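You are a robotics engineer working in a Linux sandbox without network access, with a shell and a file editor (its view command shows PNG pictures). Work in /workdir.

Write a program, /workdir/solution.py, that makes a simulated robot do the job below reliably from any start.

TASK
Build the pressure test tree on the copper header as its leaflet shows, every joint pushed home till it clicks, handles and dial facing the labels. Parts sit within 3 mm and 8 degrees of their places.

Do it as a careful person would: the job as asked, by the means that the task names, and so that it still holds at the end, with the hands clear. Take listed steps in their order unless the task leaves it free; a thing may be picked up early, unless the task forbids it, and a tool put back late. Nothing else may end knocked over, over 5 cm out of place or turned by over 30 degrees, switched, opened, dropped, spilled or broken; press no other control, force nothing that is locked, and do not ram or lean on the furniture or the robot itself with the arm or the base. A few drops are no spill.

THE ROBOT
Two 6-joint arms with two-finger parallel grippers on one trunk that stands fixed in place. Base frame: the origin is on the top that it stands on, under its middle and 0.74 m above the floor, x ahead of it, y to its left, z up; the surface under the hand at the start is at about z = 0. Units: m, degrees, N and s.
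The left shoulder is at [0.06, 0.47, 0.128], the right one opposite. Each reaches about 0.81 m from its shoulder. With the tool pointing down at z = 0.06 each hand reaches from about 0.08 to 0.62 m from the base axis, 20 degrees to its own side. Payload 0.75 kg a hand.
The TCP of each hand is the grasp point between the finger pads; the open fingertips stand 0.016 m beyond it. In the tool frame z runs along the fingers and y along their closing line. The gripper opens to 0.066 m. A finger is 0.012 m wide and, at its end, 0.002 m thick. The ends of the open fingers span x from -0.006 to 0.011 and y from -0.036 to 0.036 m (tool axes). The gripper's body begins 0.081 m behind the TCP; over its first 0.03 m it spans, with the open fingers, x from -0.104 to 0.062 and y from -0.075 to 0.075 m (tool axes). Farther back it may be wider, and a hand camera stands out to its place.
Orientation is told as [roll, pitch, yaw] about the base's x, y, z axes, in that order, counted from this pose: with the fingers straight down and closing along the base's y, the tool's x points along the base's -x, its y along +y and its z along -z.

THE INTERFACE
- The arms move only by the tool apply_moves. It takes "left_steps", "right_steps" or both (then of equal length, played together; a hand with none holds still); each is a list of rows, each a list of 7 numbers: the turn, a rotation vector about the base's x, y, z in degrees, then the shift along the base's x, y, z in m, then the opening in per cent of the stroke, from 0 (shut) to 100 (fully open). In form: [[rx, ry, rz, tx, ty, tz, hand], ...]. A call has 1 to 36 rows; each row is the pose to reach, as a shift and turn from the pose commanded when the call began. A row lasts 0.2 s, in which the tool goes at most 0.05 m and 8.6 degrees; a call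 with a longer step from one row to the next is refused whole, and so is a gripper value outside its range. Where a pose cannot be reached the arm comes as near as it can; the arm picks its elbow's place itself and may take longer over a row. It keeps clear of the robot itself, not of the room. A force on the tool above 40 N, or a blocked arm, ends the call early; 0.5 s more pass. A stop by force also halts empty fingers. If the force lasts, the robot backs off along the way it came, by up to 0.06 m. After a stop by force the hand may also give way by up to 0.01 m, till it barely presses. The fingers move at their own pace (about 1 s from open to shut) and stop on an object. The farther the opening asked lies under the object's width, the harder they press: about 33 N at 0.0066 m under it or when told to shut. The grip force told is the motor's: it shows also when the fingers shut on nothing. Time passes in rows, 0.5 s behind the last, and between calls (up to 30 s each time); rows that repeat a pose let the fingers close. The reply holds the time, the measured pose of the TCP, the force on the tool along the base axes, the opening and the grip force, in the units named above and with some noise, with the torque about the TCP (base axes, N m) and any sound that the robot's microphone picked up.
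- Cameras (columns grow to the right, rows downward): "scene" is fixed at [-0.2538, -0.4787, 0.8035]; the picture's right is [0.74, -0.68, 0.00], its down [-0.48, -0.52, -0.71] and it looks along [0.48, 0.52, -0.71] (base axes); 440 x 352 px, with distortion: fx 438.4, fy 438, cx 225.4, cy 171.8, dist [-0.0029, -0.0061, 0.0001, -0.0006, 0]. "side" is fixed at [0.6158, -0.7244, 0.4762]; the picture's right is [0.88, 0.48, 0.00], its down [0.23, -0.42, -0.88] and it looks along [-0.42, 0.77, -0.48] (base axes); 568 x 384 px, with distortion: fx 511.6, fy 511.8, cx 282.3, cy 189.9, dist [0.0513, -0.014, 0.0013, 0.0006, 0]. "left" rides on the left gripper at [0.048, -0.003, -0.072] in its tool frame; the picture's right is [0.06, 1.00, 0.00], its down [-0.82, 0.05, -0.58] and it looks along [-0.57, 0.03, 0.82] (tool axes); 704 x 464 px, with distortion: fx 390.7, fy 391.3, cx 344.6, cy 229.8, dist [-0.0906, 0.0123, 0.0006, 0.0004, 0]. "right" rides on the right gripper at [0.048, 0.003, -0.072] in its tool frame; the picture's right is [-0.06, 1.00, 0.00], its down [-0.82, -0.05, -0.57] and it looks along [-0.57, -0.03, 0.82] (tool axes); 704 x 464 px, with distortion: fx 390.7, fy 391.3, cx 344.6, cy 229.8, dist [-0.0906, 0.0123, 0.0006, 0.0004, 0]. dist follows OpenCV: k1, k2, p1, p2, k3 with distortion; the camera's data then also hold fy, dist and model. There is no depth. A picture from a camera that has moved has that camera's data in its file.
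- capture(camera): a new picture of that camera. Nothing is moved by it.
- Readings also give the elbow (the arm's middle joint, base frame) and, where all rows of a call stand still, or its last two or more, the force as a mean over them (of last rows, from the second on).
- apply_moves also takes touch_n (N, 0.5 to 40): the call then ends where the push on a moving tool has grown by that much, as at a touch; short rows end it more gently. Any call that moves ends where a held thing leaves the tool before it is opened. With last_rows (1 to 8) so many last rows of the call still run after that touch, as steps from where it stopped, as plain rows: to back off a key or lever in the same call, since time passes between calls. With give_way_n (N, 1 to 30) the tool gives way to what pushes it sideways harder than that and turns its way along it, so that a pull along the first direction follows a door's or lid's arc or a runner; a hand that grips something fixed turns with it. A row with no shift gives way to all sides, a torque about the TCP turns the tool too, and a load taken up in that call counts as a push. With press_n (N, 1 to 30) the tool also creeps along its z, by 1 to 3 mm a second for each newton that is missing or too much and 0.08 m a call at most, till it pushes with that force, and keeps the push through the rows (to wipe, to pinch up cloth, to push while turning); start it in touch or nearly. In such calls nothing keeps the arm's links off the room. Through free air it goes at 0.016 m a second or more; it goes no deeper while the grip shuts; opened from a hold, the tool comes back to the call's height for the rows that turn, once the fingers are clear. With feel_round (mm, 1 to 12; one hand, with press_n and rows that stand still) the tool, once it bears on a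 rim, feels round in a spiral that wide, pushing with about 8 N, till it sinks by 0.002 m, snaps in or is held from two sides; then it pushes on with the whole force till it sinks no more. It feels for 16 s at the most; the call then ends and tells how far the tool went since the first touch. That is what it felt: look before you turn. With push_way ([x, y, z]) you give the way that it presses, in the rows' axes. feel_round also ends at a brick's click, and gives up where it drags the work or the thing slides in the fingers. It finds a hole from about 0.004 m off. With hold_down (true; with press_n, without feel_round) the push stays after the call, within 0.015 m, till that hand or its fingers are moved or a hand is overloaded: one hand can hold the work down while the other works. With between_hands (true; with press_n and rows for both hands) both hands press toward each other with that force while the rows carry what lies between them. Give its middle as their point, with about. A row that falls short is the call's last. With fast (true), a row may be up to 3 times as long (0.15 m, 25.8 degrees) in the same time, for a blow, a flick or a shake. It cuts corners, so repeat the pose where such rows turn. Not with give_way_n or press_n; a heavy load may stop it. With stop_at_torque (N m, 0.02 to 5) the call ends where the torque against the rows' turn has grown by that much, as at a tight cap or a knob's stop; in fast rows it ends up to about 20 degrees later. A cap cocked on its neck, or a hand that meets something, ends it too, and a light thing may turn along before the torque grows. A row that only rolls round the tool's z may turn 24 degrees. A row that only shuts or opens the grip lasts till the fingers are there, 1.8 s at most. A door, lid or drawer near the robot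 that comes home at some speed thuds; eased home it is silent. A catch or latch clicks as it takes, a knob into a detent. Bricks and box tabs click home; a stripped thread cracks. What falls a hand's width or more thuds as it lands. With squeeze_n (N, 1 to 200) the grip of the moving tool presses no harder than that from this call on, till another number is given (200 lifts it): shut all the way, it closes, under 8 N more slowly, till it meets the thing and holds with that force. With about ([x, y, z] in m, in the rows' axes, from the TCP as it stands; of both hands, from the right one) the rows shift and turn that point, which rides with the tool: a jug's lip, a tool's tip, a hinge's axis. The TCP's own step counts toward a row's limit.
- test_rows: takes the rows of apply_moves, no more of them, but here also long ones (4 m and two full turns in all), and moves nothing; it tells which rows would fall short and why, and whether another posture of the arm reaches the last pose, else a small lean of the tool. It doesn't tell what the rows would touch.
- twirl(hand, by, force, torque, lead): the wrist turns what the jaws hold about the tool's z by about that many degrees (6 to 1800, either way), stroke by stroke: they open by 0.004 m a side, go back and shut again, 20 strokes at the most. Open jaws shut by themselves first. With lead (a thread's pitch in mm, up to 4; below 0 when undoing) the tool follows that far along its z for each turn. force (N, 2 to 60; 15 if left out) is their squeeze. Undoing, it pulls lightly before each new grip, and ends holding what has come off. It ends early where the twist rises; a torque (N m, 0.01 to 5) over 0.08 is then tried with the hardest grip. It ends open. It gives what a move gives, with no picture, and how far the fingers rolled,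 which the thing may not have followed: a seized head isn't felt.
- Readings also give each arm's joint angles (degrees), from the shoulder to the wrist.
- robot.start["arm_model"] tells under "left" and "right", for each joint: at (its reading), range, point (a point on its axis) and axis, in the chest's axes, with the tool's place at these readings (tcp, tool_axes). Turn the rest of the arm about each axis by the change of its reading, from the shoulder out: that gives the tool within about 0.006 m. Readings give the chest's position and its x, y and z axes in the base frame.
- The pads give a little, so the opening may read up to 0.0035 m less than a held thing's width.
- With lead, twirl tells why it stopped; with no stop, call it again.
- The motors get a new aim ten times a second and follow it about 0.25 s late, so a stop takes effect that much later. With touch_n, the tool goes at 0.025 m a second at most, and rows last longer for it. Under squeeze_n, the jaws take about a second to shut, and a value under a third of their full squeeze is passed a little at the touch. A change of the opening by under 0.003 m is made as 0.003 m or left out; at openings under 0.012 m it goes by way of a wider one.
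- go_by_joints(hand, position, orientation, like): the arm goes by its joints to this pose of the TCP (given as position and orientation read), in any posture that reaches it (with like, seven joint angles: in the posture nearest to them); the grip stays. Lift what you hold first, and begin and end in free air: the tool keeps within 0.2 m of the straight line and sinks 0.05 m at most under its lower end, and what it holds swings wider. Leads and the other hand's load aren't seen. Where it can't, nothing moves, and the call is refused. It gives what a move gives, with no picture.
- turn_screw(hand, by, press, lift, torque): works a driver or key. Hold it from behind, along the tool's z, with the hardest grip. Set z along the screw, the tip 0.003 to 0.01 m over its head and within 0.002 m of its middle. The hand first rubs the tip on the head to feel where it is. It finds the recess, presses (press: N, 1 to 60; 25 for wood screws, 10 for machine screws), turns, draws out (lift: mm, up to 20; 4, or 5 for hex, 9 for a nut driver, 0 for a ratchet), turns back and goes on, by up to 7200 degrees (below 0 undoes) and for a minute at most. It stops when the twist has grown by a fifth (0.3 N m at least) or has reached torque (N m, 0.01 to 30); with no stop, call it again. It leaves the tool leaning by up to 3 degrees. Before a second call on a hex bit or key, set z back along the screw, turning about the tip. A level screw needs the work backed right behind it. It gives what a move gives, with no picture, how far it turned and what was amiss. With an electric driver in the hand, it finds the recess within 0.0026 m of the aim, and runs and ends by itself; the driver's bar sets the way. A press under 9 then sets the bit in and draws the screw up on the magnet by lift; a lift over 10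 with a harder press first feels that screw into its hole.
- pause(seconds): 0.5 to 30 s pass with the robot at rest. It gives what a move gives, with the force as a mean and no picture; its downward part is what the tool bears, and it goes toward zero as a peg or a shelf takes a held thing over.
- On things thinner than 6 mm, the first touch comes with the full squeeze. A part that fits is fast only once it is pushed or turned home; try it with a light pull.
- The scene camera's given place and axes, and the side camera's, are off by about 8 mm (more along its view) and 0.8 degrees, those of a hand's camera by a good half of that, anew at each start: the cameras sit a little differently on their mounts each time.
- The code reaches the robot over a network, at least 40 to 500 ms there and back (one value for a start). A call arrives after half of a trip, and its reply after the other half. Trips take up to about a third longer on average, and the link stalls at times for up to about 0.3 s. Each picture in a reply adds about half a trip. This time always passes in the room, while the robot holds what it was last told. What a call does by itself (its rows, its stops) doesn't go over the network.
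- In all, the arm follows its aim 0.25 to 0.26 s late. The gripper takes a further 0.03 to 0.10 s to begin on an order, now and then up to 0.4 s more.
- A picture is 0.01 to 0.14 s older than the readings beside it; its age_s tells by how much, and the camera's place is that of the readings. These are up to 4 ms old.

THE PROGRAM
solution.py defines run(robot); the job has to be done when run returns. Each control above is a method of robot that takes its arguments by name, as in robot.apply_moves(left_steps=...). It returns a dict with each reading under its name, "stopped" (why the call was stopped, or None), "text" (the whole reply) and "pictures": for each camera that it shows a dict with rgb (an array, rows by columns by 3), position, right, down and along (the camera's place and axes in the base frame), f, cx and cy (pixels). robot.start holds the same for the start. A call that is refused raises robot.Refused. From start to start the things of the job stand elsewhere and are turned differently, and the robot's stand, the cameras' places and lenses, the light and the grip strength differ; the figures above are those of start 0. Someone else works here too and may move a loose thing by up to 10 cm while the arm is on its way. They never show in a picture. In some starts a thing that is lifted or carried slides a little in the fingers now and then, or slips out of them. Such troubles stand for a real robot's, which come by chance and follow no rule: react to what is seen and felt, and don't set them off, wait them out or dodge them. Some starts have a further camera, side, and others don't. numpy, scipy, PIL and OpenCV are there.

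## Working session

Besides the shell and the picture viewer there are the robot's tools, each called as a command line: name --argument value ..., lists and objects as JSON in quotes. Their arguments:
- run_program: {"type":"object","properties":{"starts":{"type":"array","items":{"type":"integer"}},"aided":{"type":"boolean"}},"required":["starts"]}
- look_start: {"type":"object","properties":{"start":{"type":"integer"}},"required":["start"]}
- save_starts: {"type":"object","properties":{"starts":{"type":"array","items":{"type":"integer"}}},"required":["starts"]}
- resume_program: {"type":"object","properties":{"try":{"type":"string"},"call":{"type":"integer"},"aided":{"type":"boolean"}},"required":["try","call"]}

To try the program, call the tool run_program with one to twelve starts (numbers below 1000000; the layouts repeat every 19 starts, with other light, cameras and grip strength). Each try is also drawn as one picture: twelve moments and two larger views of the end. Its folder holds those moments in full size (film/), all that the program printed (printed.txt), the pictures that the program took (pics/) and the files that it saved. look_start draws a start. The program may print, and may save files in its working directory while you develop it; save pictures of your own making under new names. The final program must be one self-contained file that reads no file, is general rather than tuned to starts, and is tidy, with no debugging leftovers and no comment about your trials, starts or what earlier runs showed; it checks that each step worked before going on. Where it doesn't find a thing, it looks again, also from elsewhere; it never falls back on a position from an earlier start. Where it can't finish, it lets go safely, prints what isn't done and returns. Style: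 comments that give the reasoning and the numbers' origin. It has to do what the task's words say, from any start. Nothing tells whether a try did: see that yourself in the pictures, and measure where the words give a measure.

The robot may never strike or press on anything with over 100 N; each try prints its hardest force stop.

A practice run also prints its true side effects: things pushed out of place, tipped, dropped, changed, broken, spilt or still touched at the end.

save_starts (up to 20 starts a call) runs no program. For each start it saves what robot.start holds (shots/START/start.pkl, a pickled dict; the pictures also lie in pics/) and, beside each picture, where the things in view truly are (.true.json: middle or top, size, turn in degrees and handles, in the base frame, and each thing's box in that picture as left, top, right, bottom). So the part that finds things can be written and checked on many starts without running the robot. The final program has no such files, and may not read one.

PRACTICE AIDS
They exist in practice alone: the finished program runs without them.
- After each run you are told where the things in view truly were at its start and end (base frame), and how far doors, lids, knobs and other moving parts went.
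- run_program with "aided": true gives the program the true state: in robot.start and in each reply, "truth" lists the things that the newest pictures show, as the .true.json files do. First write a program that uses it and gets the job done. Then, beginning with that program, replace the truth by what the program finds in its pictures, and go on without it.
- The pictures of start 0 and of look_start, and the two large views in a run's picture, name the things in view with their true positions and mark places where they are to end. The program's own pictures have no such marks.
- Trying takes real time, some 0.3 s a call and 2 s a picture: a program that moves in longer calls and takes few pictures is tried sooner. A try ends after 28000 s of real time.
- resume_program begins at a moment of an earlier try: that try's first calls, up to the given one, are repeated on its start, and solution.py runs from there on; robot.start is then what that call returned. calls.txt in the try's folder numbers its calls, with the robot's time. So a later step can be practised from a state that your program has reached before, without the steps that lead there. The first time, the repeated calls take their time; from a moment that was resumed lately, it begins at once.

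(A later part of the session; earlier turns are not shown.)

```bash
cd /workdir; cat dev/src/65_plan.py dev/src/70_job.py
```

```text
# --------------------------------------------------------------------------------------------------------- planning

STAND_OFF = 60 * MM                                 # a hand comes and goes this far along its fingers
LIFT = 45 * MM                                      # a part is lifted this far, which also clears its socket by 25 mm
GRIP_SPOT = 3 * MM                                  # the middle of the pads lies at this x in the tool


def grasps(part, pose, leans):
    """Tool poses in the part's frame, with width, opening and dislike. At no lean the tool points down the axis."""
    found, down = [], np.arctan2(-pose[Z, Y], -pose[Z, X])
    for height, width, dislike, *headings in part.kind.holds:
        heading, lean, flip, depth, spare = grid(headings[0] if headings else down + around(15), np.multiply(leans, DEG),
                                                 (0, 1), np.array([5, 9, 13]) * MM, np.array([8, 15]) * MM)
        tool = shift(z=height * MM) @ pointing(heading, lean, flip) @ shift(-GRIP_SPOT, 0, depth - FINGERTIP[Z])
        # Shallow grips may squeeze a round part out, and tight openings may land on it. Held along its axis, a part
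        # touches only the very tips and can rock between them.
        dislike = dislike + 0.6 * ((13 * MM - depth) / (8 * MM)) ** 2 + 0.9 * (spare < 10 * MM) + 0.3 * np.cos(lean) ** 2
        found.append((tool, np.full(len(tool), width * MM), np.minimum(width * MM + spare, STROKE), dislike))
    return [np.concatenate(column) for column in zip(*found)]


def fits_fingers(part, tools, widths, openings):
    """Whether the fingers can come, and shut though 2 mm astray, without meeting a handle, shoulder or the like."""
    skin, fits = carry(inv(tools), part.shape.skin), np.ones(len(tools), bool)
    astray = np.array([[2, 0, -2], [-2, 0, -2]]) * MM
    coming = np.outer([0, 12, 24, 36], UP) * MM
    for values, shifts, least in ((widths, astray, -1.4 * MM), (openings, coming, 2.5 * MM)):
        for value in np.unique(values):
            points = skin[values == value][:, None] + shifts[:, None]
            distance = finger_shape(round(value / MM, 1)).distance(points.reshape(-1, 3))
            fits[values == value] &= distance.reshape(len(points), -1).min(1) > least
    return fits & (skin[..., Z].min(1) > BODY[:, Z].max() + 8 * MM)


def with_ways(tools, back=STAND_OFF, lift=LIFT):
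    """Each tool pose, followed by those on the way back along the fingers and on the way up."""
    return np.stack([tools, tools @ shift(z=-back / 4), tools @ shift(z=-back), shift(z=lift) @ tools], 1)


def joint_strain(arm, tools):
    """The strain that the joints' ranges alone put on each row of tool poses; a wrist must not flip within a row."""
    joints = arm.joints_for(tools)
    table = np.tile(AMPLE, (len(tools), 1))
    table[:, SLACK] = np.where(abs(np.diff(joints, axis=1)).max((1, 2)) < 45 * DEG, slack(joints).min(1), 0)
    return strain(table)


def room_strain(arm, tools, openings, things):
    """The strain that the bench and the things add to that."""
    joints, openings = arm.joints_for(tools), np.broadcast_to(openings, len(tools))
    table = np.zeros((len(tools), len(LEAST)))
    for opening in np.unique(openings):
        rows = clearances(arm, joints[openings == opening].reshape(-1, 6), opening, things)
        table[openings == opening] = rows.reshape(-1, tools.shape[1], len(LEAST)).min(1)
    table[:, SLACK] = AMPLE[SLACK]
    return strain(table)


def cheapest(costs, more, most=3000):
    """The least total, and its index, of known costs and further ones that are slow to reckon."""
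    order = np.argsort(costs)[:min(most, np.isfinite(costs).sum())]
    best = np.inf, None
    for batch in np.array_split(order, len(order) // 100 + 1):
        if not len(batch) or costs[batch[0]] > best[0] - 0.05:
            break
        totals = costs[batch] + more(batch)
        if totals.min() < best[0]:
            best = totals.min(), batch[totals.argmin()]
    return best


def seat_choices(part, place):
    """Poses of a part in its socket, and their dislike: a keyed part that is set in askew must be turned later."""
    yaws = around(15)
    return shift(z=part.kind.play) @ place @ turn(Z, yaws), part.kind.keyed * (yaws != 0) * (1.2 + abs(yaws) / np.pi)


class Pick:
    def __init__(self, arm, cost, pose, grasp, width, opening):
        self.arm, self.cost, self.pose, self.grasp, self.width, self.opening = arm, cost, pose, grasp, width, opening


def possible_picks(arm, part, pose, leans, things):
    """The grasps with which the arm can take the part where it is, with width, opening and cost."""
    tools, widths, openings, costs = grasps(part, pose, leans)
    pointing_down = -(pose @ tools)[:, Z, Z]
    costs = costs + np.where(pointing_down > (-0.1 if abs(pose[Z, Z]) > 0.7 else 0.4), 0, np.inf)
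    for test in (lambda i: joint_strain(arm, with_ways(pose @ tools[i])),
                 lambda i: np.where(carry(pose @ tools[i], [FINGERTIP])[:, 0, Z] > LEAST[TIPS_BENCH], 0, np.inf),
                 lambda i: room_strain(arm, with_ways(pose @ tools[i])[:, :2], openings[i], things),
                 lambda i: np.where(fits_fingers(part, tools[i], widths[i], openings[i]), 0, np.inf)):
        left = np.flatnonzero(np.isfinite(costs))
        for batch in np.array_split(left, len(left) // 400 + 1) if len(left) else ():
            costs[batch] += test(batch)
    left = np.argsort(costs)[:min(np.isfinite(costs).sum(), 600)]
    return tools[left], widths[left], openings[left], costs[left]


def plan_pick(arm, part, pose, place, things):
    """The best pick from which the part can go straight into its place, and the best of any; each may be None."""
    direct, any_pick = [], []
    for told in [pose, pose @ part.kind.end_for_end] if part.either_end and pose[Z, Z] < 0.9 else [pose]:
        tools, widths, openings, costs = possible_picks(arm, part, told, (0, 15, 30, 45, 60, 75, 90, 105, 120), things)
        if not len(costs):
            continue
        best = (costs + 2 * (1 + (told @ tools)[:, Z, Z])).argmin()     # upright tools can lay it down most freely
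        any_pick.append(Pick(arm, costs[best], told, tools[best], widths[best], openings[best]))
        seats, dislikes = seat_choices(part, place)
        i, j = grid(np.arange(len(tools)), np.arange(len(seats)))
        ways = with_ways(seats[j] @ tools[i])
        cost, k = cheapest(costs[i] + dislikes[j] + joint_strain(arm, ways),
                           lambda k: room_strain(arm, ways[k], openings[i[k]], things))
        if k is not None:
            direct.append(Pick(arm, cost, told, tools[i[k]], widths[i[k]], openings[i[k]]))
    return best_of(direct), best_of(any_pick)


def best_of(picks):
    return min(filter(None, picks), key=lambda pick: pick.cost, default=None)


def plan_seat(arm, part, held, opening, place, things):
    """The best pose in its socket for a part that lies so in the hand, or None."""
    seats, dislikes = seat_choices(part, place)
    ways = with_ways(seats @ inv(held))
    swing = abs(arm.joints_for(ways[:, -1]) - arm.joints).max(1)
    _, k = cheapest(dislikes + 0.15 * swing + joint_strain(arm, ways), lambda k: room_strain(arm, ways[k], opening, things))
    return None if k is None else seats[k]


def plan_twist(arm, part, pose, angle, things):
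    """The best pick for turning a seated part by the angle or a share of it, and the angle that it allows."""
    tools, widths, openings, costs = possible_picks(arm, part, pose, (0, 10, 20, 30, 45, 60), things)
    if not len(costs):
        return None, 0
    angles = np.array([angle * share for share in (1, 0.75, 0.5, 0.3)] + [(angle - 2 * np.pi * np.sign(angle)) * share
                                                                          for share in (1, 0.7, 0.5)])
    angles = angles[(abs(angles) < 200 * DEG) & (abs(wrap(angle - angles)) < abs(angle))]
    i, j = grid(np.arange(len(tools)), np.arange(len(angles)))
    arc = pose @ turn(Z, np.outer(angles[j], np.linspace(0, 1, 9))) @ tools[i, None]
    ways = np.concatenate([arc, arc[:, -1:] @ shift(z=-STAND_OFF)], 1)
    rest = abs(wrap(angle - angles))
    cost, k = cheapest(costs[i] + (2 * (rest > DEG) + rest + 0.1 * abs(angles))[j] + joint_strain(arm, ways),
                       lambda k: room_strain(arm, ways[k], openings[i[k]], things))
    if k is None:
        return None, 0
    return Pick(arm, cost, pose, tools[i[k]], widths[i[k]], openings[i[k]]), angles[j[k]]


def plan_press(arm, top, things):
    """The cost of the best pose with the shut fingertips on a point, and that pose."""
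    heading, lean, roll = grid(around(30), np.array([0, 10, 20, 30]) * DEG, around(30))
    tools = shift(*top) @ pointing(heading, lean) @ turn(Z, roll) @ shift(*-FINGERTIP)
    ways = with_ways(tools, lift=-10 * MM)
    cost, k = cheapest((lean / (25 * DEG)) ** 2 + 0.1 * abs(arm.joints_for(tools)[:, 5]) + joint_strain(arm, ways),
                       lambda k: room_strain(arm, ways[k][:, :3], 20 * MM, things))
    return cost, None if k is None else tools[k]


def rest_choices(arm, part, held, opening, near, things):
    """Poses on free spots of the bench in which the arm can let the part go, the best and nearest first."""
    spots = BENCH[(BENCH[:, X] > 0.1) & (BENCH[:, X] < 0.47)][::3]
    room = np.min([shape.distance(carry(inv(pose), spots * [1, 1, 0] + [0, 0, 10 * MM])) - margin
                   for shape, pose, _, margin in things], 0)
    spots = spots[room > 62 * MM]
    spots = spots[np.argsort(norm(spots - near, axis=1))[::2]]
    rests = np.array([rest for rests in part.kind.rests if rests is not STANDING for rest in rests])
    if not part.kind.keyed:
        rests = rests @ turn(Z, around(20))
    rests = rests[np.argsort((rests @ inv(held))[:, Z, Z])[:1]]
    tips = carry(rests @ inv(held), finger_points(opening))[..., Z].min()
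    spot, yaw = grid(np.arange(len(spots)), around(30))
    poses = shift(*spots[spot, :2].T, max(2 * MM, 3 * MM - tips)) @ turn(Z, yaw) @ rests
    ways = with_ways(poses @ inv(held))
    costs = joint_strain(arm, ways) + 4 * norm(spots[spot] - near, axis=1)
    order = np.argsort(costs)[:min(np.isfinite(costs).sum(), 600)]
    if not len(order):
        return poses[order]
    costs = costs[order] + room_strain(arm, ways[order], opening, things)
    return poses[order[np.argsort(costs)[:np.isfinite(costs).sum()]]]


# ---------------------------------------------------------------------------------------------------------- the job

# Where the bench has not been surveyed, the hands keep over all that can stand on it (pipes: 72 mm), and before a
# leaflet that is taken to run along its whole far side, from 0.4 m on. Both reach from y = 0 to the right.
UNSEEN_PARTS = Shape(300).box((-200, 800), (-1800, 0), (-10, 85), WOOD)
UNSEEN_LEAFLET = Shape(300).hull([(400 + x, y, z) for x, z in ((0, 0), LEAFLET_TOP, (400, 0), (400, LEAFLET_TOP[1]))
                                  for y in (-1800, 0)], WHITE)
# The bench ends at stud walls. The left one can be as near as the left arm's foot allows, and is 0.63 m from the header.
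SIDE_WALL = Shape(300).box((-400, 900), (0, 200), (0, 900), WOOD)
BACK_WALL = Shape(300).box((690, 900), (-900, 900), (0, 900), WOOD)
PARKED_ARM = Shape(100).box((-60, 390), (-80, 80), (240, 600), BLACK)
PARKING = {"left": shift(0.27, 0.45, 0.27), "right": shift(0.27, -0.47, 0.27)}
BENCH = np.c_[tuple(grid(np.arange(0.05, 0.56, 0.02), np.arange(-0.5, 0.51, 0.02), [0.015]))]


class Bench:
    """What is known of the bench, and how the arms get about on it and look at it."""

    def __init__(self, robot):
        self.link = Link(robot)
        self.arms = [Arm(self.link, hand) for hand in HANDS]
        self.parts = parts_in_order()
        self.fixtures = {"trunk": (TRUNK, np.eye(4))}
        self.bounds = [(UNSEEN_PARTS, shift(y=0.9)), (UNSEEN_LEAFLET, shift(y=0.9)), (SIDE_WALL, shift(y=0.575)),
                       (BACK_WALL, np.eye(4))]
        self.doubt = 30 * MM                        # how far from its reading a hand may be, till it is calibrated
        self.header = None
        self.random = np.random.default_rng(0)

    def scenery(self, *but):
        """Shapes and poses of all that is known to show in pictures."""
        return [*self.fixtures.values(),
                *((part.shape, part.pose) for part in self.parts if part.pose is not None and part not in but)]

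    def obstacles(self, arm, *but):
        parked = (PARKED_ARM, shift(y=PARKING[self.other(arm).hand][Y, 3]))
        loose = [part.shape for part in self.parts if not part.seated]
        return [(shape, pose, shape in loose, self.doubt + 8 * MM * (shape in (LEAFLET, TRUNK)))
                for shape, pose in [*self.scenery(*but), *self.bounds, parked]]

    # ---- getting about

    def other(self, arm):
        return self.arms[self.arms[0] is arm]

    def park(self, arm):
        """Before its own shoulder, out of the other arm's way."""
        joints = arm.joints_for(PARKING[arm.hand] @ FINGERS_DOWN)
        return abs(arm.joints - joints).max() < 8 * DEG or self.move(arm, joints)

    def move(self, arm, goal, load=None, but=()):
        """Takes the arm through free air to these joints; tells whether it got there."""
        path = find_path(arm, goal, self.obstacles(arm, *but), load, self.random)
        if path is None or arm.follow(path, 30 * MM if load is None else 20 * MM):
            return False
        return abs(arm.joints - goal).max() < 6 * DEG

    def go(self, arm, goal, **options):
        return self.park(self.other(arm)) and self.move(arm, goal, **options)

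    # ---- looking

    def viewpoints(self, arm, points, distances, most_lean):
        """Chance postures in which the arm's camera looks at some of the points, and which of them each one sees."""
        n, draw = 3000, self.random.uniform
        tool = pointing(draw(-np.pi, np.pi, n), draw(0, most_lean, n)) @ turn(Z, draw(-np.pi, np.pi, n))
        # The fingers leave the upper part of the picture free, so the aim is a little above its middle.
        aimed = carry(tool @ arm.mount, [[0, -0.15, 1]] * draw(*distances, (n, 1, 1)))[:, 0]
        joints = arm.joints_for(shift(*(self.random.choice(points, n) - aimed).T) @ tool)
        joints = joints[slack(joints) > 8 * DEG][:500]
        table = clearances(arm, joints, STROKE, self.obstacles(arm))
        joints = joints[(table[:, :SLACK].min(1) > 20 * MM)
                        & (abs(arm.tool_at(joints)[:, Y, 3] - SHOULDER[arm.hand][Y, 3]) < 0.65)]
        camera = arm.tool_at(joints) @ arm.mount
        seen = carry(inv(camera), points)
        sees = arm.in_sight(seen) & (norm(seen, axis=-1) < 1.2 * distances[1])
        return joints, sees, (camera[:, None, Z, 3] - points[:, Z]) / norm(seen, axis=-1)

    def tour(self, stops):
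        """Takes a picture at each of the (arm, joints), the nearest next."""
        views = []
        for arm in self.arms:
            left = [joints for owner, joints in stops if owner is arm]
            while left:
                joints = left.pop(int(np.argmin(abs(left - arm.joints).max(1))))
                if self.go(arm, joints):
                    arm.set_opening(STROKE)
                    views.append(arm.look(close=False))
        return views

    def survey(self, points, distances=(0.24, 0.33), most=18):
        """Pictures that together show each of the points twice, from at least 45 degrees above."""
        options = [(arm, joints, sees & (steep > 0.7)) for arm in self.arms
                   for joints, sees, steep in zip(*self.viewpoints(arm, points, distances, 45 * DEG))]
        sights, wanted, stops = np.array([option[2] for option in options]), np.full(len(points), 2), []
        while options and len(stops) < most and (sights @ wanted).max() > 0.02 * len(points):
            best = (sights @ wanted).argmax()
            stops.append(options[best][:2])
            wanted = np.maximum(wanted - sights[best], 0)
            sights[best] = False
        return self.tour(stops)

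    def header_views(self, arm, header, count):
        """Pictures of the header from postures that differ as much as may be, so that every joint's offset shows."""
        marks = carry(header, np.c_[tuple(grid([-48, 0], [-85, -42, 0, 42, 85], [35]))] * MM)
        joints, sees, steep = self.viewpoints(arm, marks, (0.19, 0.3), 90 * DEG)
        joints = joints[(sees.mean(1) >= 0.8) & (steep.min(1) > 0.4)]
        chosen = list(joints[:1])
        while 0 < len(chosen) < count:
            chosen.append(joints[norm((joints[:, None] - chosen) * [2, 2, 2, 1, 1.5, 0.5], axis=2).min(1).argmax()])
        return self.tour([(arm, posture) for posture in chosen])

    def calibrate(self):
        """Surveys the bench, finds the header and calibrates both arms on it. Gives all the pictures."""
        for arm in self.arms:
            arm.set_opening(STROKE)
            arm.blind = cv2.dilate(arm.look(close=False).hidden([]).astype("u1"), np.ones((15, 15), "u1")) > 0
        views = []
        for _ in range(3):
            views += self.survey(BENCH)
            if all(measure_mount(arm, [view for view in views if view.arm is arm][-6:]) for arm in self.arms):
                for view in views:
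                    sight_header(view)
                if any(view.header for view in views):
                    break
        else:
            raise Stuck("the header was not found")
        for _ in range(3):
            header, good = calibrate(self.arms, views)
            short = [arm for arm in self.arms if sum(view.arm is arm for view in good) < 11]
            if not short:
                break
            for arm in short:
                fresh = self.header_views(arm, header, 10)
                for view in fresh:
                    sight_header(view)
                views += fresh
            header, _ = calibrate(self.arms, views)
            for view in views:
                sight_header(view, header)
        self.header, good = calibrate(self.arms, views)
        if min(sum(view.arm is arm for view in good) for arm in self.arms) < 6:
            raise Stuck("the arms could not be calibrated")
        self.fixtures["header"], self.doubt = (HEADER, self.header), 0
        return views

    def find_fixtures(self, views):
        """Finds the pipes' block and the peg strip, which are screwed down square to the header, and the leaflet."""
        heading, side = np.arctan2(self.header[Y, X], self.header[X, X]), self.header[Y, 3]
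        for name, shape in (("block", PIPE_BLOCK), ("strip", PEG_STRIP)):
            top = top_view(views, shape.hulls[0][2][:, Z].max(), pine)
            for known, pose in self.fixtures.values():
                top[known.distance(carry(inv(pose), MAP_PLACES)).reshape(MAP_SIZE) < 12 * MM] = pine(0)
            pose, contrast = find_border(top, rectangle(shape), heading, 0)
            if contrast > 0.12:
                self.fixtures[name] = shape, pose
        # Beyond 0.5 m to the header's right stands another job, which is not surveyed.
        self.bounds[0] = UNSEEN_PARTS, shift(y=side - 0.5)
        self.bounds[2] = SIDE_WALL, shift(y=max(0.575, side + 0.62))
        half = LEAFLET_WIDTH / 2
        pose, contrast = find_border(top_view(views, 0, paper), [(25, half), (0, half), (0, -half), (25, -half)],
                                     heading, 12 * DEG)
        if contrast > 0.5:
            self.fixtures["leaflet"] = LEAFLET, pose
            self.bounds[1] = UNSEEN_LEAFLET, shift(y=side - 0.48)

    def find_parts(self, views, parts):
        """Seeks the parts, first for clear finds, which then hide what lies behind them, then for weaker ones."""
        for enough in (0.55, 0.35):
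            missing = [part for part in parts if part.pose is None]
            maps = [view.material_maps() * ~view.hidden(self.scenery()) for view in views if missing]
            for part in missing:
                holes = self.fixtures["block"][1] @ BLOCK_HOLES if part.kind is PIPE and "block" in self.fixtures else ()
                part.pose = find_part(part, views, maps, self.scenery(), enough, holes)

    def centre_block(self):
        """Three pipes in a row of its holes tell the block's place better than its faint edges do."""
        pipes = [part.pose[:3, 3] for part in self.parts if part.kind is PIPE and part.pose is not None]
        if "block" in self.fixtures and len(pipes) == 3:
            pose = self.fixtures["block"][1]
            x, y, _ = carry(inv(pose), pipes).T
            if np.ptp(y) < 8 * MM:
                self.fixtures["block"] = PIPE_BLOCK, pose @ shift(x.mean(), y.mean() - np.sign(y.mean()) * BLOCK_HOLES[0, Y, 3])

    def search(self, part):
        """Looks for a part with new pictures: near where it was, then all over the bench, then from nearer by."""
        last = part.last_pose
        near = BENCH if last is None else BENCH[norm((BENCH - part.middle(last))[:, :2], axis=1) < 0.17]
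        for points, distances, most in ((near, (0.24, 0.33), 6 if near is not BENCH else 18), (BENCH, (0.24, 0.36), 18),
                                        (BENCH, (0.18, 0.26), 30)):
            self.find_parts(self.survey(points, distances, most), [part])
            if part.pose is not None:
                if part.kind is VALVE and not part.either_end and part.pose[:3, Z] @ last[:3, Z] < 0:
                    part.pose = part.pose @ VALVE.end_for_end
                return
        raise Stuck(f"the {part.name} was not found")
```

```bash
cd /workdir; cat dev/src/80_work.py; cat dev/devrun.py dev/rec.py
```

```text
# ---------------------------------------------------------------------------------------------------------- the job

FACING = 2.5 * DEG                                  # a third of what is allowed; a part cannot be turned once it has clicked
RIM_HEIGHT = JOINT_DEPTH * MM
EMPTY = 5 * MM                                      # the thinnest hold is 9.7 mm wide


def grip_height(held):
    """The height on a held part's axis that lies between the pads."""
    return (inv(held) @ [GRIP_SPOT, 0, 6 * MM, 1])[Z]


def note(*words):
    pass


class Job(Bench):
    def place(self, part):
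        """Where the part belongs."""
        return self.header @ shift(0, SOCKET_SIDE[part.stack] * SOCKET_SPACING * MM, part.kind.mouth - JOINT_DEPTH * MM)

    def yaw(self, part):
        turned = inv(self.header) @ part.pose
        return np.arctan2(turned[Y, X], turned[X, X])

    # ---- measuring

    def sight(self, view, part, guess, turns, shifts):
        """The part's pose in a close picture, if it is about where it was guessed; else None."""
        others = self.scenery(part)
        pose, _, found, length = fit_outline([view], part.shape, guess, trust(guess, turns, shifts, part.kind.middle),
                                             others, (10, 8, 6, 4, 3, 3))
        colours, _ = match([view], part.shape, pose, others)
        note("sight", part.name, travel(guess, pose), found, length, colours)
        return pose if found * np.sqrt(colours) > 0.3 and length > 25 else None

    def check_bench(self, view, part):
        """Measures a loose part anew, and those beside it: someone may have moved them."""
        for other in self.parts:
            if (other is not part and other.pose is not None and not other.seated and view.shows(other.middle())
                    and norm(other.middle() - part.middle()) < 0.1
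                    and match([view], other.shape, other.pose, self.scenery(other))[1] > 0.6):
                pose = self.sight(view, other, other.pose, 2 * DEG, 2 * MM)
                other.pose = other.pose if pose is None else pose
        part.pose = self.sight(view, part, part.pose, 3 * DEG, np.array([4, 4, 2]) * MM)

    def check_socket(self, view, part):
        """Measures a part that should stand in its socket, and notes whether it does."""
        place = self.place(part)
        pose = self.sight(view, part, part.pose, np.array([1.5, 1.5, 12]) * DEG, np.array([1.5, 1.5, 4]) * MM)
        part.pose, part.seated = pose, False
        if pose is not None:
            x, y, z = (inv(place) @ pose)[:3, 3]
            part.seated = np.hypot(x, y) < 6 * MM and z < RIM_HEIGHT - 5 * MM and pose[Z, Z] > np.cos(10 * DEG)
            note("socket", x / MM, y / MM, z / MM, self.yaw(part) / DEG)

    def in_hand(self, view, part, guess):
        """The held part's pose in the tool, or None. The pads keep it centred, but let it slide and swing between them."""
        to_camera, others, spot = inv(view.arm.mount), view.staged(self.scenery(part)), grip_height(guess)

        def staging(pose):
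            return [(part.shape, to_camera @ pose), *others]

        def fit(start):
            weight = trust(start, np.array([4, 7, 4]) * DEG, np.array([4, 0.7, 4]) * MM, spot)
            weight[2, :] = weight[:, 2] = 0
            weight[2, 2] = (10 * DEG) ** -2
            pose, _, found, length = fit_outline([view], part.shape, start, weight, (), (12, 9, 6, 4, 3, 3), staging)
            return found * np.sqrt(view.colour_match(staging(pose))[0]) * (length > 25), pose

        score, pose = fit(guess)
        if score < 0.5:
            pivot = shift(*carry(guess, [[0, 0, spot]])[0])
            starts = [pivot @ turn(Y, swing * DEG) @ inv(pivot) @ guess @ shift(z=slide * MM)
                      for swing in (-40, -20, 0, 20, 40) for slide in (-12, 0, 12)]
            score, pose = max([(score, pose), *map(fit, starts)], key=lambda result: result[0])
        note("in hand", travel(guess, pose), score)
        return pose if score > 0.28 else None

    def socket_error(self, view, part):
        """How far from its reckoned place the part's socket shows in this picture, which is the arm's error here."""
        below = [other for other in self.parts if other.home and other.stack == part.stack][-1:]
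        shape, pose = (below[0].shape, below[0].pose) if below else (HEADER, self.header)
        others = [thing for thing in self.scenery() if thing[0] is not shape]
        seen, _, found, length = fit_outline([view], shape, pose, trust(pose, 0.05 * DEG, 1.2 * MM), others, (5, 4, 3, 3))
        note("support", travel(pose, seen), found, length)
        return shift(*(seen - pose)[:3, 3] * (found > 0.4 and length > 25))

    # ---- handling

    def back_off(self, arm, opening, tool):
        """Lets go and draws back along the fingers, to the stand-off from this pose."""
        arm.set_opening(opening)
        arm.close_in(tool @ shift(z=-STAND_OFF), -tool[:3, Z], (40,), tries=1, watch=False)

    def take(self, part, pick, measure):
        """Comes to the part, measuring it twice on the way, and shuts the fingers on it; tells whether they hold it."""
        arm, planned, spot = pick.arm, pick.pose @ pick.grasp, [[0, 0, pick.grasp[Z, 3]]]
        part.pose = pick.pose
        arm.set_opening(STROKE)
        if not self.go(arm, arm.joints_for(planned @ shift(z=-STAND_OFF))):
            return False
        for short, stations, tries in ((30 * MM, (14,), 1), (0, (19, 11, 6, 3), 4)):
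            measure(arm.look(), part)
            if part.pose is None:
                break
            if not part.kind.keyed:
                part.pose = part.pose @ turn(Z, -gap(pick.pose, part.pose)[Z])
            # The tool keeps the planned turn, for which its clearances were reckoned.
            moved = (carry(part.pose, spot) - carry(pick.pose, spot))[0]
            if norm(moved) > 7 * MM or norm(gap(pick.pose, part.pose)[:3]) > 12 * DEG:
                break
            arm.set_opening(pick.opening)
            if arm.close_in(shift(*moved) @ planned @ shift(z=-short), planned[:3, Z], stations, tries):
                break
        else:
            note("at grasp", travel(shift(*moved) @ planned, arm.tool), arm.reading("wrist_force"))
            arm.set_opening(0)
            note("grip", arm.opening / MM, pick.width / MM)
            if abs(arm.opening + 1.7 * MM - pick.width) < 4 * MM:
                return True
        self.back_off(arm, max(arm.asked_opening, pick.opening), planned)
        return False

    def plan(self, part, pose):
        """The best pick that leads straight to the socket, and the best of any."""
        picks = [plan_pick(arm, part, pose, self.place(part), self.obstacles(arm, part)) for arm in self.arms]
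        return [best_of(column) for column in zip(*picks)]

    def bring(self, part):
        """Picks the part up and sets it loosely into its socket, or else down where that can be done from."""
        direct, any_pick = self.plan(part, part.pose)
        pick = direct or any_pick
        if pick is None:
            raise Stuck(f"no hand can get at the {part.name}")
        note("pick", part.name, pick.arm.hand, bool(direct), pick.cost, pick.grasp[:3, 3] / MM, np.arccos(-pick.grasp[Z, Z]) / DEG, pick.arm.joints_for(pick.pose @ pick.grasp) / DEG)
        if not self.take(part, pick, self.check_bench):
            return
        arm, seat = pick.arm, None
        held = inv(arm.tool) @ part.pose
        held = shift(y=-carry(held, [[0, 0, grip_height(held)]])[0, Y]) @ held
        arm.close_in(shift(z=LIFT) @ arm.tool, UP, (33, 22, 11), tries=1, watch=False)
        for _ in range(10):
            view = arm.look() if arm.opening > EMPTY else None
            seen = view and self.in_hand(view, part, held)
            if seen is None:
                break
            moved, held = travel(held, seen), seen
            part.pose = arm.tool @ held
            if seat is None or norm(moved[:3]) > 6 * DEG or norm(moved[3:]) > 6 * MM:
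                seat = plan_seat(arm, part, held, pick.opening, self.place(part), self.obstacles(arm, part))
                if seat is None:
                    break
                if not self.carry_to(arm, part, held, shift(z=LIFT) @ seat):
                    seat = None
                continue
            aim = self.socket_error(view, part) @ seat
            height = self.insert(arm, part, held, aim)
            if part.kind is VALVE and height < -4 * MM:     # it slid down unchecked, so its other end is the lower
                note("reversed")
                part.either_end, held, seat = False, held @ VALVE.end_for_end, None
            elif height < RIM_HEIGHT - part.kind.play - 4 * MM:
                part.pose = shift(z=height) @ seat
                self.back_off(arm, pick.opening, arm.tool)
                arm.set_opening(STROKE)
                return self.check_socket(arm.look(), part)
            arm.close_in(shift(z=LIFT - height) @ arm.tool, UP, (38, 28, 15), tries=1, watch=False)
        if arm.opening > EMPTY:
            return self.lay_down(arm, part, held, pick.opening)
        part.last_pose, part.pose, part.either_end = arm.tool @ held, None, part.kind is VALVE
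        arm.set_opening(STROKE)

    def carry_to(self, arm, part, held, pose):
        return self.move(arm, arm.joints_for(pose @ inv(held)), carry(held, part.shape.skin[::3]), [part])

    def insert(self, arm, part, held, seat):
        """Lowers the held part into its socket till it bears, short of the click; gives its height over the seat."""
        tool, rim = seat @ inv(held), RIM_HEIGHT - part.kind.play

        def height():
            return (arm.tool @ held - seat)[Z, 3] if arm.opening > EMPTY else LIFT

        def lower(depth):
            arm.close_in(shift(z=depth) @ tool, -UP, (), tries=1)
            note("   lower", depth / MM, travel(tool, arm.tool), arm.reading("wrist_force"))
            return arm.reading("wrist_force")[Z] > 3.5

        arm.close_in(shift(z=rim + 2 * MM) @ tool, -UP, (16, 10, 6, 3))
        note("over rim", travel(tool, arm.tool), arm.reading("wrist_force"))
        for _ in range(3):
            if height() < rim - 4 * MM or lower(rim - 6 * MM):
                break
        if rim - 4 * MM < height() < rim + 8 * MM:          # it stands on the rim
            arm.play(np.zeros((3, 6)), press_n=6, feel_round=5, push_way=[0, 0, -1])
            note("felt", travel(tool, arm.tool), arm.reading("wrist_force"))
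        for _ in range(8):
            if not -part.kind.play + 2 * MM < height() < rim - 4 * MM or lower(height() - 3.5 * MM):
                break
        return height()

    def lay_down(self, arm, part, held, opening):
        """Lays the held part on a free spot, if possible on one from which a hand can take it to its socket."""
        poses = rest_choices(arm, part, held, opening, self.place(part)[:3, 3], self.obstacles(arm, part))
        good = (pose for pose in poses[:150:5] if self.plan(part, pose)[0])
        for pose in [*islice(good, 1), *poses[:3]]:
            if self.carry_to(arm, part, held, shift(z=LIFT) @ pose):
                arm.close_in(pose @ inv(held), -UP, (30, 18, 9, 4))
                note("laid", part.middle(pose) / MM, travel(pose, arm.tool @ held), arm.reading("wrist_force"))
                part.last_pose, part.pose = arm.tool @ held, None       # it may roll
                return self.back_off(arm, opening, arm.tool)
        raise Stuck(f"the {part.name} could not be laid down")

    def twist(self, part):
        """Turns a seated part toward the labels, by as much as one grip allows."""
        pose = shift(z=part.kind.play) @ self.place(part) @ turn(Z, self.yaw(part))
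        plans = [plan_twist(arm, part, pose, -self.yaw(part), self.obstacles(arm, part)) for arm in self.arms]
        pick = best_of(pick for pick, _ in plans)
        if pick is None:
            raise Stuck(f"no hand can turn the {part.name}")
        arm, angle = pick.arm, plans[self.arms.index(pick.arm)][1]
        note("twist", part.name, arm.hand, pick.cost, angle / DEG, pick.grasp[:3, 3] / MM, np.arccos(-pick.grasp[Z, Z]) / DEG)
        if not self.take(part, pick, self.check_socket):
            return
        if part.kind is VALVE:                      # round, so the fingers do not square it
            angle -= gap(pick.pose, part.pose)[Z]
        else:
            part.pose = pick.pose
        start, axis = arm.tool, self.place(part)
        arc = axis @ turn(Z, np.linspace(0, angle, 30)) @ inv(axis) @ start
        arm.follow(arm.joints_for(arc), 6 * MM)
        for _ in range(3):
            short = travel(arm.tool, arc[-1])[Z]
            if abs(short) > 0.7 * DEG:
                arm.ramp(travel(arm.tool, axis @ turn(Z, short) @ inv(axis) @ arm.tool))
        note("twisted", travel(arc[-1], arm.tool), arm.reading("wrist_force"))
        part.pose = part.pose @ turn(Z, angle)
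        self.back_off(arm, pick.opening, arm.tool)
        arm.set_opening(STROKE)
        self.check_socket(arm.look(), part)

    def press(self, part):
        """Pushes a seated part home with the shut fingertips, after a last look at how it faces."""
        top = carry(shift(z=part.kind.play) @ self.place(part), [[0, 0, part.kind.length]])[0]
        plans = [(*plan_press(arm, top, self.obstacles(arm, part)), arm) for arm in self.arms]
        _, tool, arm = min(plans, key=lambda plan: plan[0])
        if tool is None:
            raise Stuck(f"no hand can press the {part.name}")
        if not self.go(arm, arm.joints_for(shift(z=LIFT) @ tool)):
            return
        arm.set_opening(STROKE)
        self.check_socket(arm.look(), part)
        if not part.seated or part.kind.keyed and abs(self.yaw(part)) > 1.5 * FACING:
            return
        top = carry(part.pose, [[0, 0, part.kind.length]])[0]
        tool = shift(*(top - carry(tool, [FINGERTIP])[0])) @ tool
        arm.set_opening(0)
        arm.close_in(shift(z=2 * MM) @ tool, -UP, (28, 18, 10, 4))
        note("over top", travel(tool, arm.tool), arm.reading("wrist_force"))
        part.home = arm.push_down(top)
        arm.close_in(shift(z=LIFT) @ arm.tool, UP, (25,), watch=False, tries=2)
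        if part.home:
            part.pose = self.place(part) @ turn(Z, self.yaw(part))

    def fit(self, part):
        """Goes on with a part, always by what was last seen of it, till it has clicked home."""
        for _ in range(25):
            if part.pose is not None:
                part.last_pose = part.pose
            if part.home:
                return
            if part.pose is None:
                self.search(part)
            elif not part.seated:
                self.bring(part)
            elif part.kind.keyed and abs(self.yaw(part)) > FACING:
                self.twist(part)
            else:
                self.press(part)
        raise Stuck(f"the {part.name} would not go home")

    def prepare(self):
        views = self.calibrate()
        self.find_fixtures(views)
        self.find_parts(views, self.parts)
        self.centre_block()


def run(robot):
    job = Job(robot)
    try:
        job.prepare()
        for part in job.parts:
            job.fit(part)
    except Stuck as reason:
        print(f"Stopped: {reason}.")
    for arm in job.arms:
        job.park(arm)
    missing = [part.name for part in job.parts if not part.home]
    print(f"Not done: {', '.join(missing)}." if missing else "The tree is built.")
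"dev helpers: logging wrapper and replay"
import sys,pickle,time,numpy as np
from rec import Rec,load
import tree
from tree import *
np.set_printoptions(precision=2,suppress=True,linewidth=170)
def short(n): return n.replace(' push-fit','').replace(' riser','').replace('hammer ','').replace('test gauge','gauge').replace('air fill ','').replace('pressure test tree ','')
def dump(job,views,name='state.pkl'):
    pickle.dump(dict(arms=[(a.offsets,a.mount,a.seen_mount,a.told_mount) for a in job.arms],header=job.header,fixtures={k:v[1] for k,v in job.fixtures.items()},parts=[(p.pose,p.seated,p.home) for p in job.parts],n=len(views)),open(name,'wb'))
def _fmt(w):
    if isinstance(w,np.ndarray) and w.shape==(6,) and abs(w).max()<3.2: w=w/np.repeat([DEG,MM],3)
    if isinstance(w,np.ndarray): return '['+' '.join(f'{x:.1f}' for x in w.ravel())+']'
    return f'{w:.2f}' if isinstance(w,(float,np.floating)) else str(w)
def note(*w): print(*map(_fmt,w),flush=True)
tree.note=note
class Still:
    def __init__(s,start): s.start=start
def restore(job,run):
    st=pickle.load(open(f'/workdir/runs/{run}/state.pkl','rb'))
    for a,v in zip(job.arms,st['arms']): a.offsets,a.mount,a.seen_mount,a.told_mount=v
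    job.header=st['header'];job.fixtures['header']=(HEADER,job.header);job.doubt=0
    return st
def offline(run,limit=None):
    L=load('/workdir/runs/'+run);job=Job(Still(L[0][2]));st=restore(job,run);views=[];last=L[0][2]
    for n,k,r in L[1:]:
        if 'left_position' in r: last=r
        if n=='capture' and k['camera'] in HANDS and len(views)<(limit or st['n']+2):
            a=job.arms[HANDS.index(k['camera'])];p=r['pictures'][a.hand]
            views.append(View(a,p,backward(a.hand,camera_pose(p)@inv(a.told_mount)),last[a.hand+'_opening']));views[-1].rgb=p['rgb']
    for a,v in zip(job.arms,views[:2]): a.blind=cv2.dilate(v.hidden([]).astype('u1'),np.ones((15,15),'u1'))>0
    return job,views[2:],{short(t['name']):t for t in L[0][2].get('truth',[])}
def draw(view,things,ks=None,S=1,im=None):
    import cv2
    im=cv2.resize(view.rgb[:,:,::-1].copy(),None,fx=S,fy=S,interpolation=cv2.INTER_CUBIC) if im is None else im;S=S*view.rgb.shape[1]/view.lens.size[0]
    for k in range(len(things)) if ks is None else ks:
        P,uv,n,m=view.outline(view.staged([things[k]]+things[:k]+things[k+1:]))
        if not len(P): continue
        off,sc=view.edge_offsets(uv,n,m,3)
        for u,o,c in zip(uv,off,sc): cv2.circle(im,tuple(np.round(((u+.5)*S-.5)*16).astype(int)),12,(0,255,0) if c>0 and abs(o)<1.5 else (255,0,255),-1,cv2.LINE_AA,4)
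    return im
# ---- checkpoints for resume_program
_G={id(v):k for k,v in vars(tree).items() if isinstance(v,(Shape,Kind))}
class _P(pickle.Pickler):
    def persistent_id(s,o): return _G.get(id(o)) or ('robot' if isinstance(o,Rec) else None)
def checkpoint(job,tag):
    n=job.link.robot.n;_P(open(f'ck_{n}.pkl','wb')).dump(job);print(f'== {tag}: call {n} t={job.link.readings["time_s"]:.0f} cpu={time.process_time():.0f}',flush=True)
def fresh(job):
    for p,q in zip(job.parts,parts_in_order()):
        p.shape,p.probes=q.shape,q.probes
        for k,v in vars(q).items(): p.__dict__.setdefault(k,v)
def resume(robot,run,n):
    r=Rec(robot,n)
    class U(pickle.Unpickler):
        def persistent_load(s,k): return r if k=='robot' else getattr(tree,k)
    job=U(open(f'/workdir/runs/{run}/ck_{n}.pkl','rb')).load()
    if 'left_position' in robot.start: job.link.readings=robot.start
    fresh(job)
    return job
def true_now(job,name):
    t=job.link.robot.truth.get(name);return t and (t['centre'],t['yaw'],t['tilt'])
def devloop(robot,frm=None,upto=9):
    for m in ('bring','twist','press','search'):
        def w(f,m=m):
            def g(s,part,*a):
                checkpoint(s,f'{m} {part.name}');f(s,part,*a);print('   truth',true_now(s,part.name),'seated',part.seated,'home',part.home)
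            return g
        setattr(Job,m,w(getattr(Job,m)))
    if frm: job=resume(robot,*frm)
    else: job=Job(Rec(robot));job.prepare()
    try:
        for p in job.parts[:upto]: job.fit(p)
    except Stuck as e: print('STUCK',e)
    for a in job.arms: job.park(a)
    checkpoint(job,'end');print('home',[p.home for p in job.parts])
# ---- offline work on a checkpoint and the pictures taken after it
def at(run,n,frm=None,to=10**6,close=False):
    class U(pickle.Unpickler):
        def persistent_load(s,k): return None if k=='robot' else getattr(tree,k)
    job=U(open(f'/workdir/runs/{run}/ck_{n}.pkl','rb')).load();views=[];last=None;truth={};fresh(job)
    L=load('/workdir/runs/'+run);n0=L[0][1].get('n',0)
    for i,(name,k,r) in enumerate(L):
        if i+n0>to: break
        if 'left_position' in r: last=r
        truth.update({short(t['name']):t for t in r.get('truth') or []})
        if name=='capture' and i+n0>(n if frm is None else frm) and k['camera'] in HANDS:
            a=job.arms[HANDS.index(k['camera'])];p=r['pictures'][a.hand]
            views.append(View(a,p,backward(a.hand,camera_pose(p)@inv(a.told_mount)),last[a.hand+"_opening"],close));views[-1].rgb=p["rgb"];views[-1].call=i+n0
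    return job,views,truth
import pickle,numpy as np
class Rec:
    "dev wrapper: logs every reply"
    def __init__(s,robot,n=0):
        s._r=robot;s.n=n;s.truth={};s.start=robot.start;s.Refused=robot.Refused;s.log=[("start",{"n":n},robot.start)];s.f=open('log.pkl','wb');s._w(s.log[0])
    def _w(s,e): pickle.dump(e,s.f);s.f.flush()
    def __getattr__(s,n):
        def f(**k):
            r=getattr(s._r,n)(**k);s._w((n,k,r));s.n+=1
            s.truth.update({t['name'].replace(' push-fit','').replace(' riser','').replace('hammer ','').replace('test gauge','gauge').replace('air fill ',''):t for t in r.get('truth') or []})
            if r.get('stopped') or r.get('heard'): print(f'   ! call {s.n}',str(r.get('stopped'))[:150],'heard',r.get('heard'))
            return r
        return f
def load(p):
    out=[]
    with open(p+'/log.pkl','rb') as f:
        while True:
            try: out.append(pickle.load(f))
            except EOFError: return out
```

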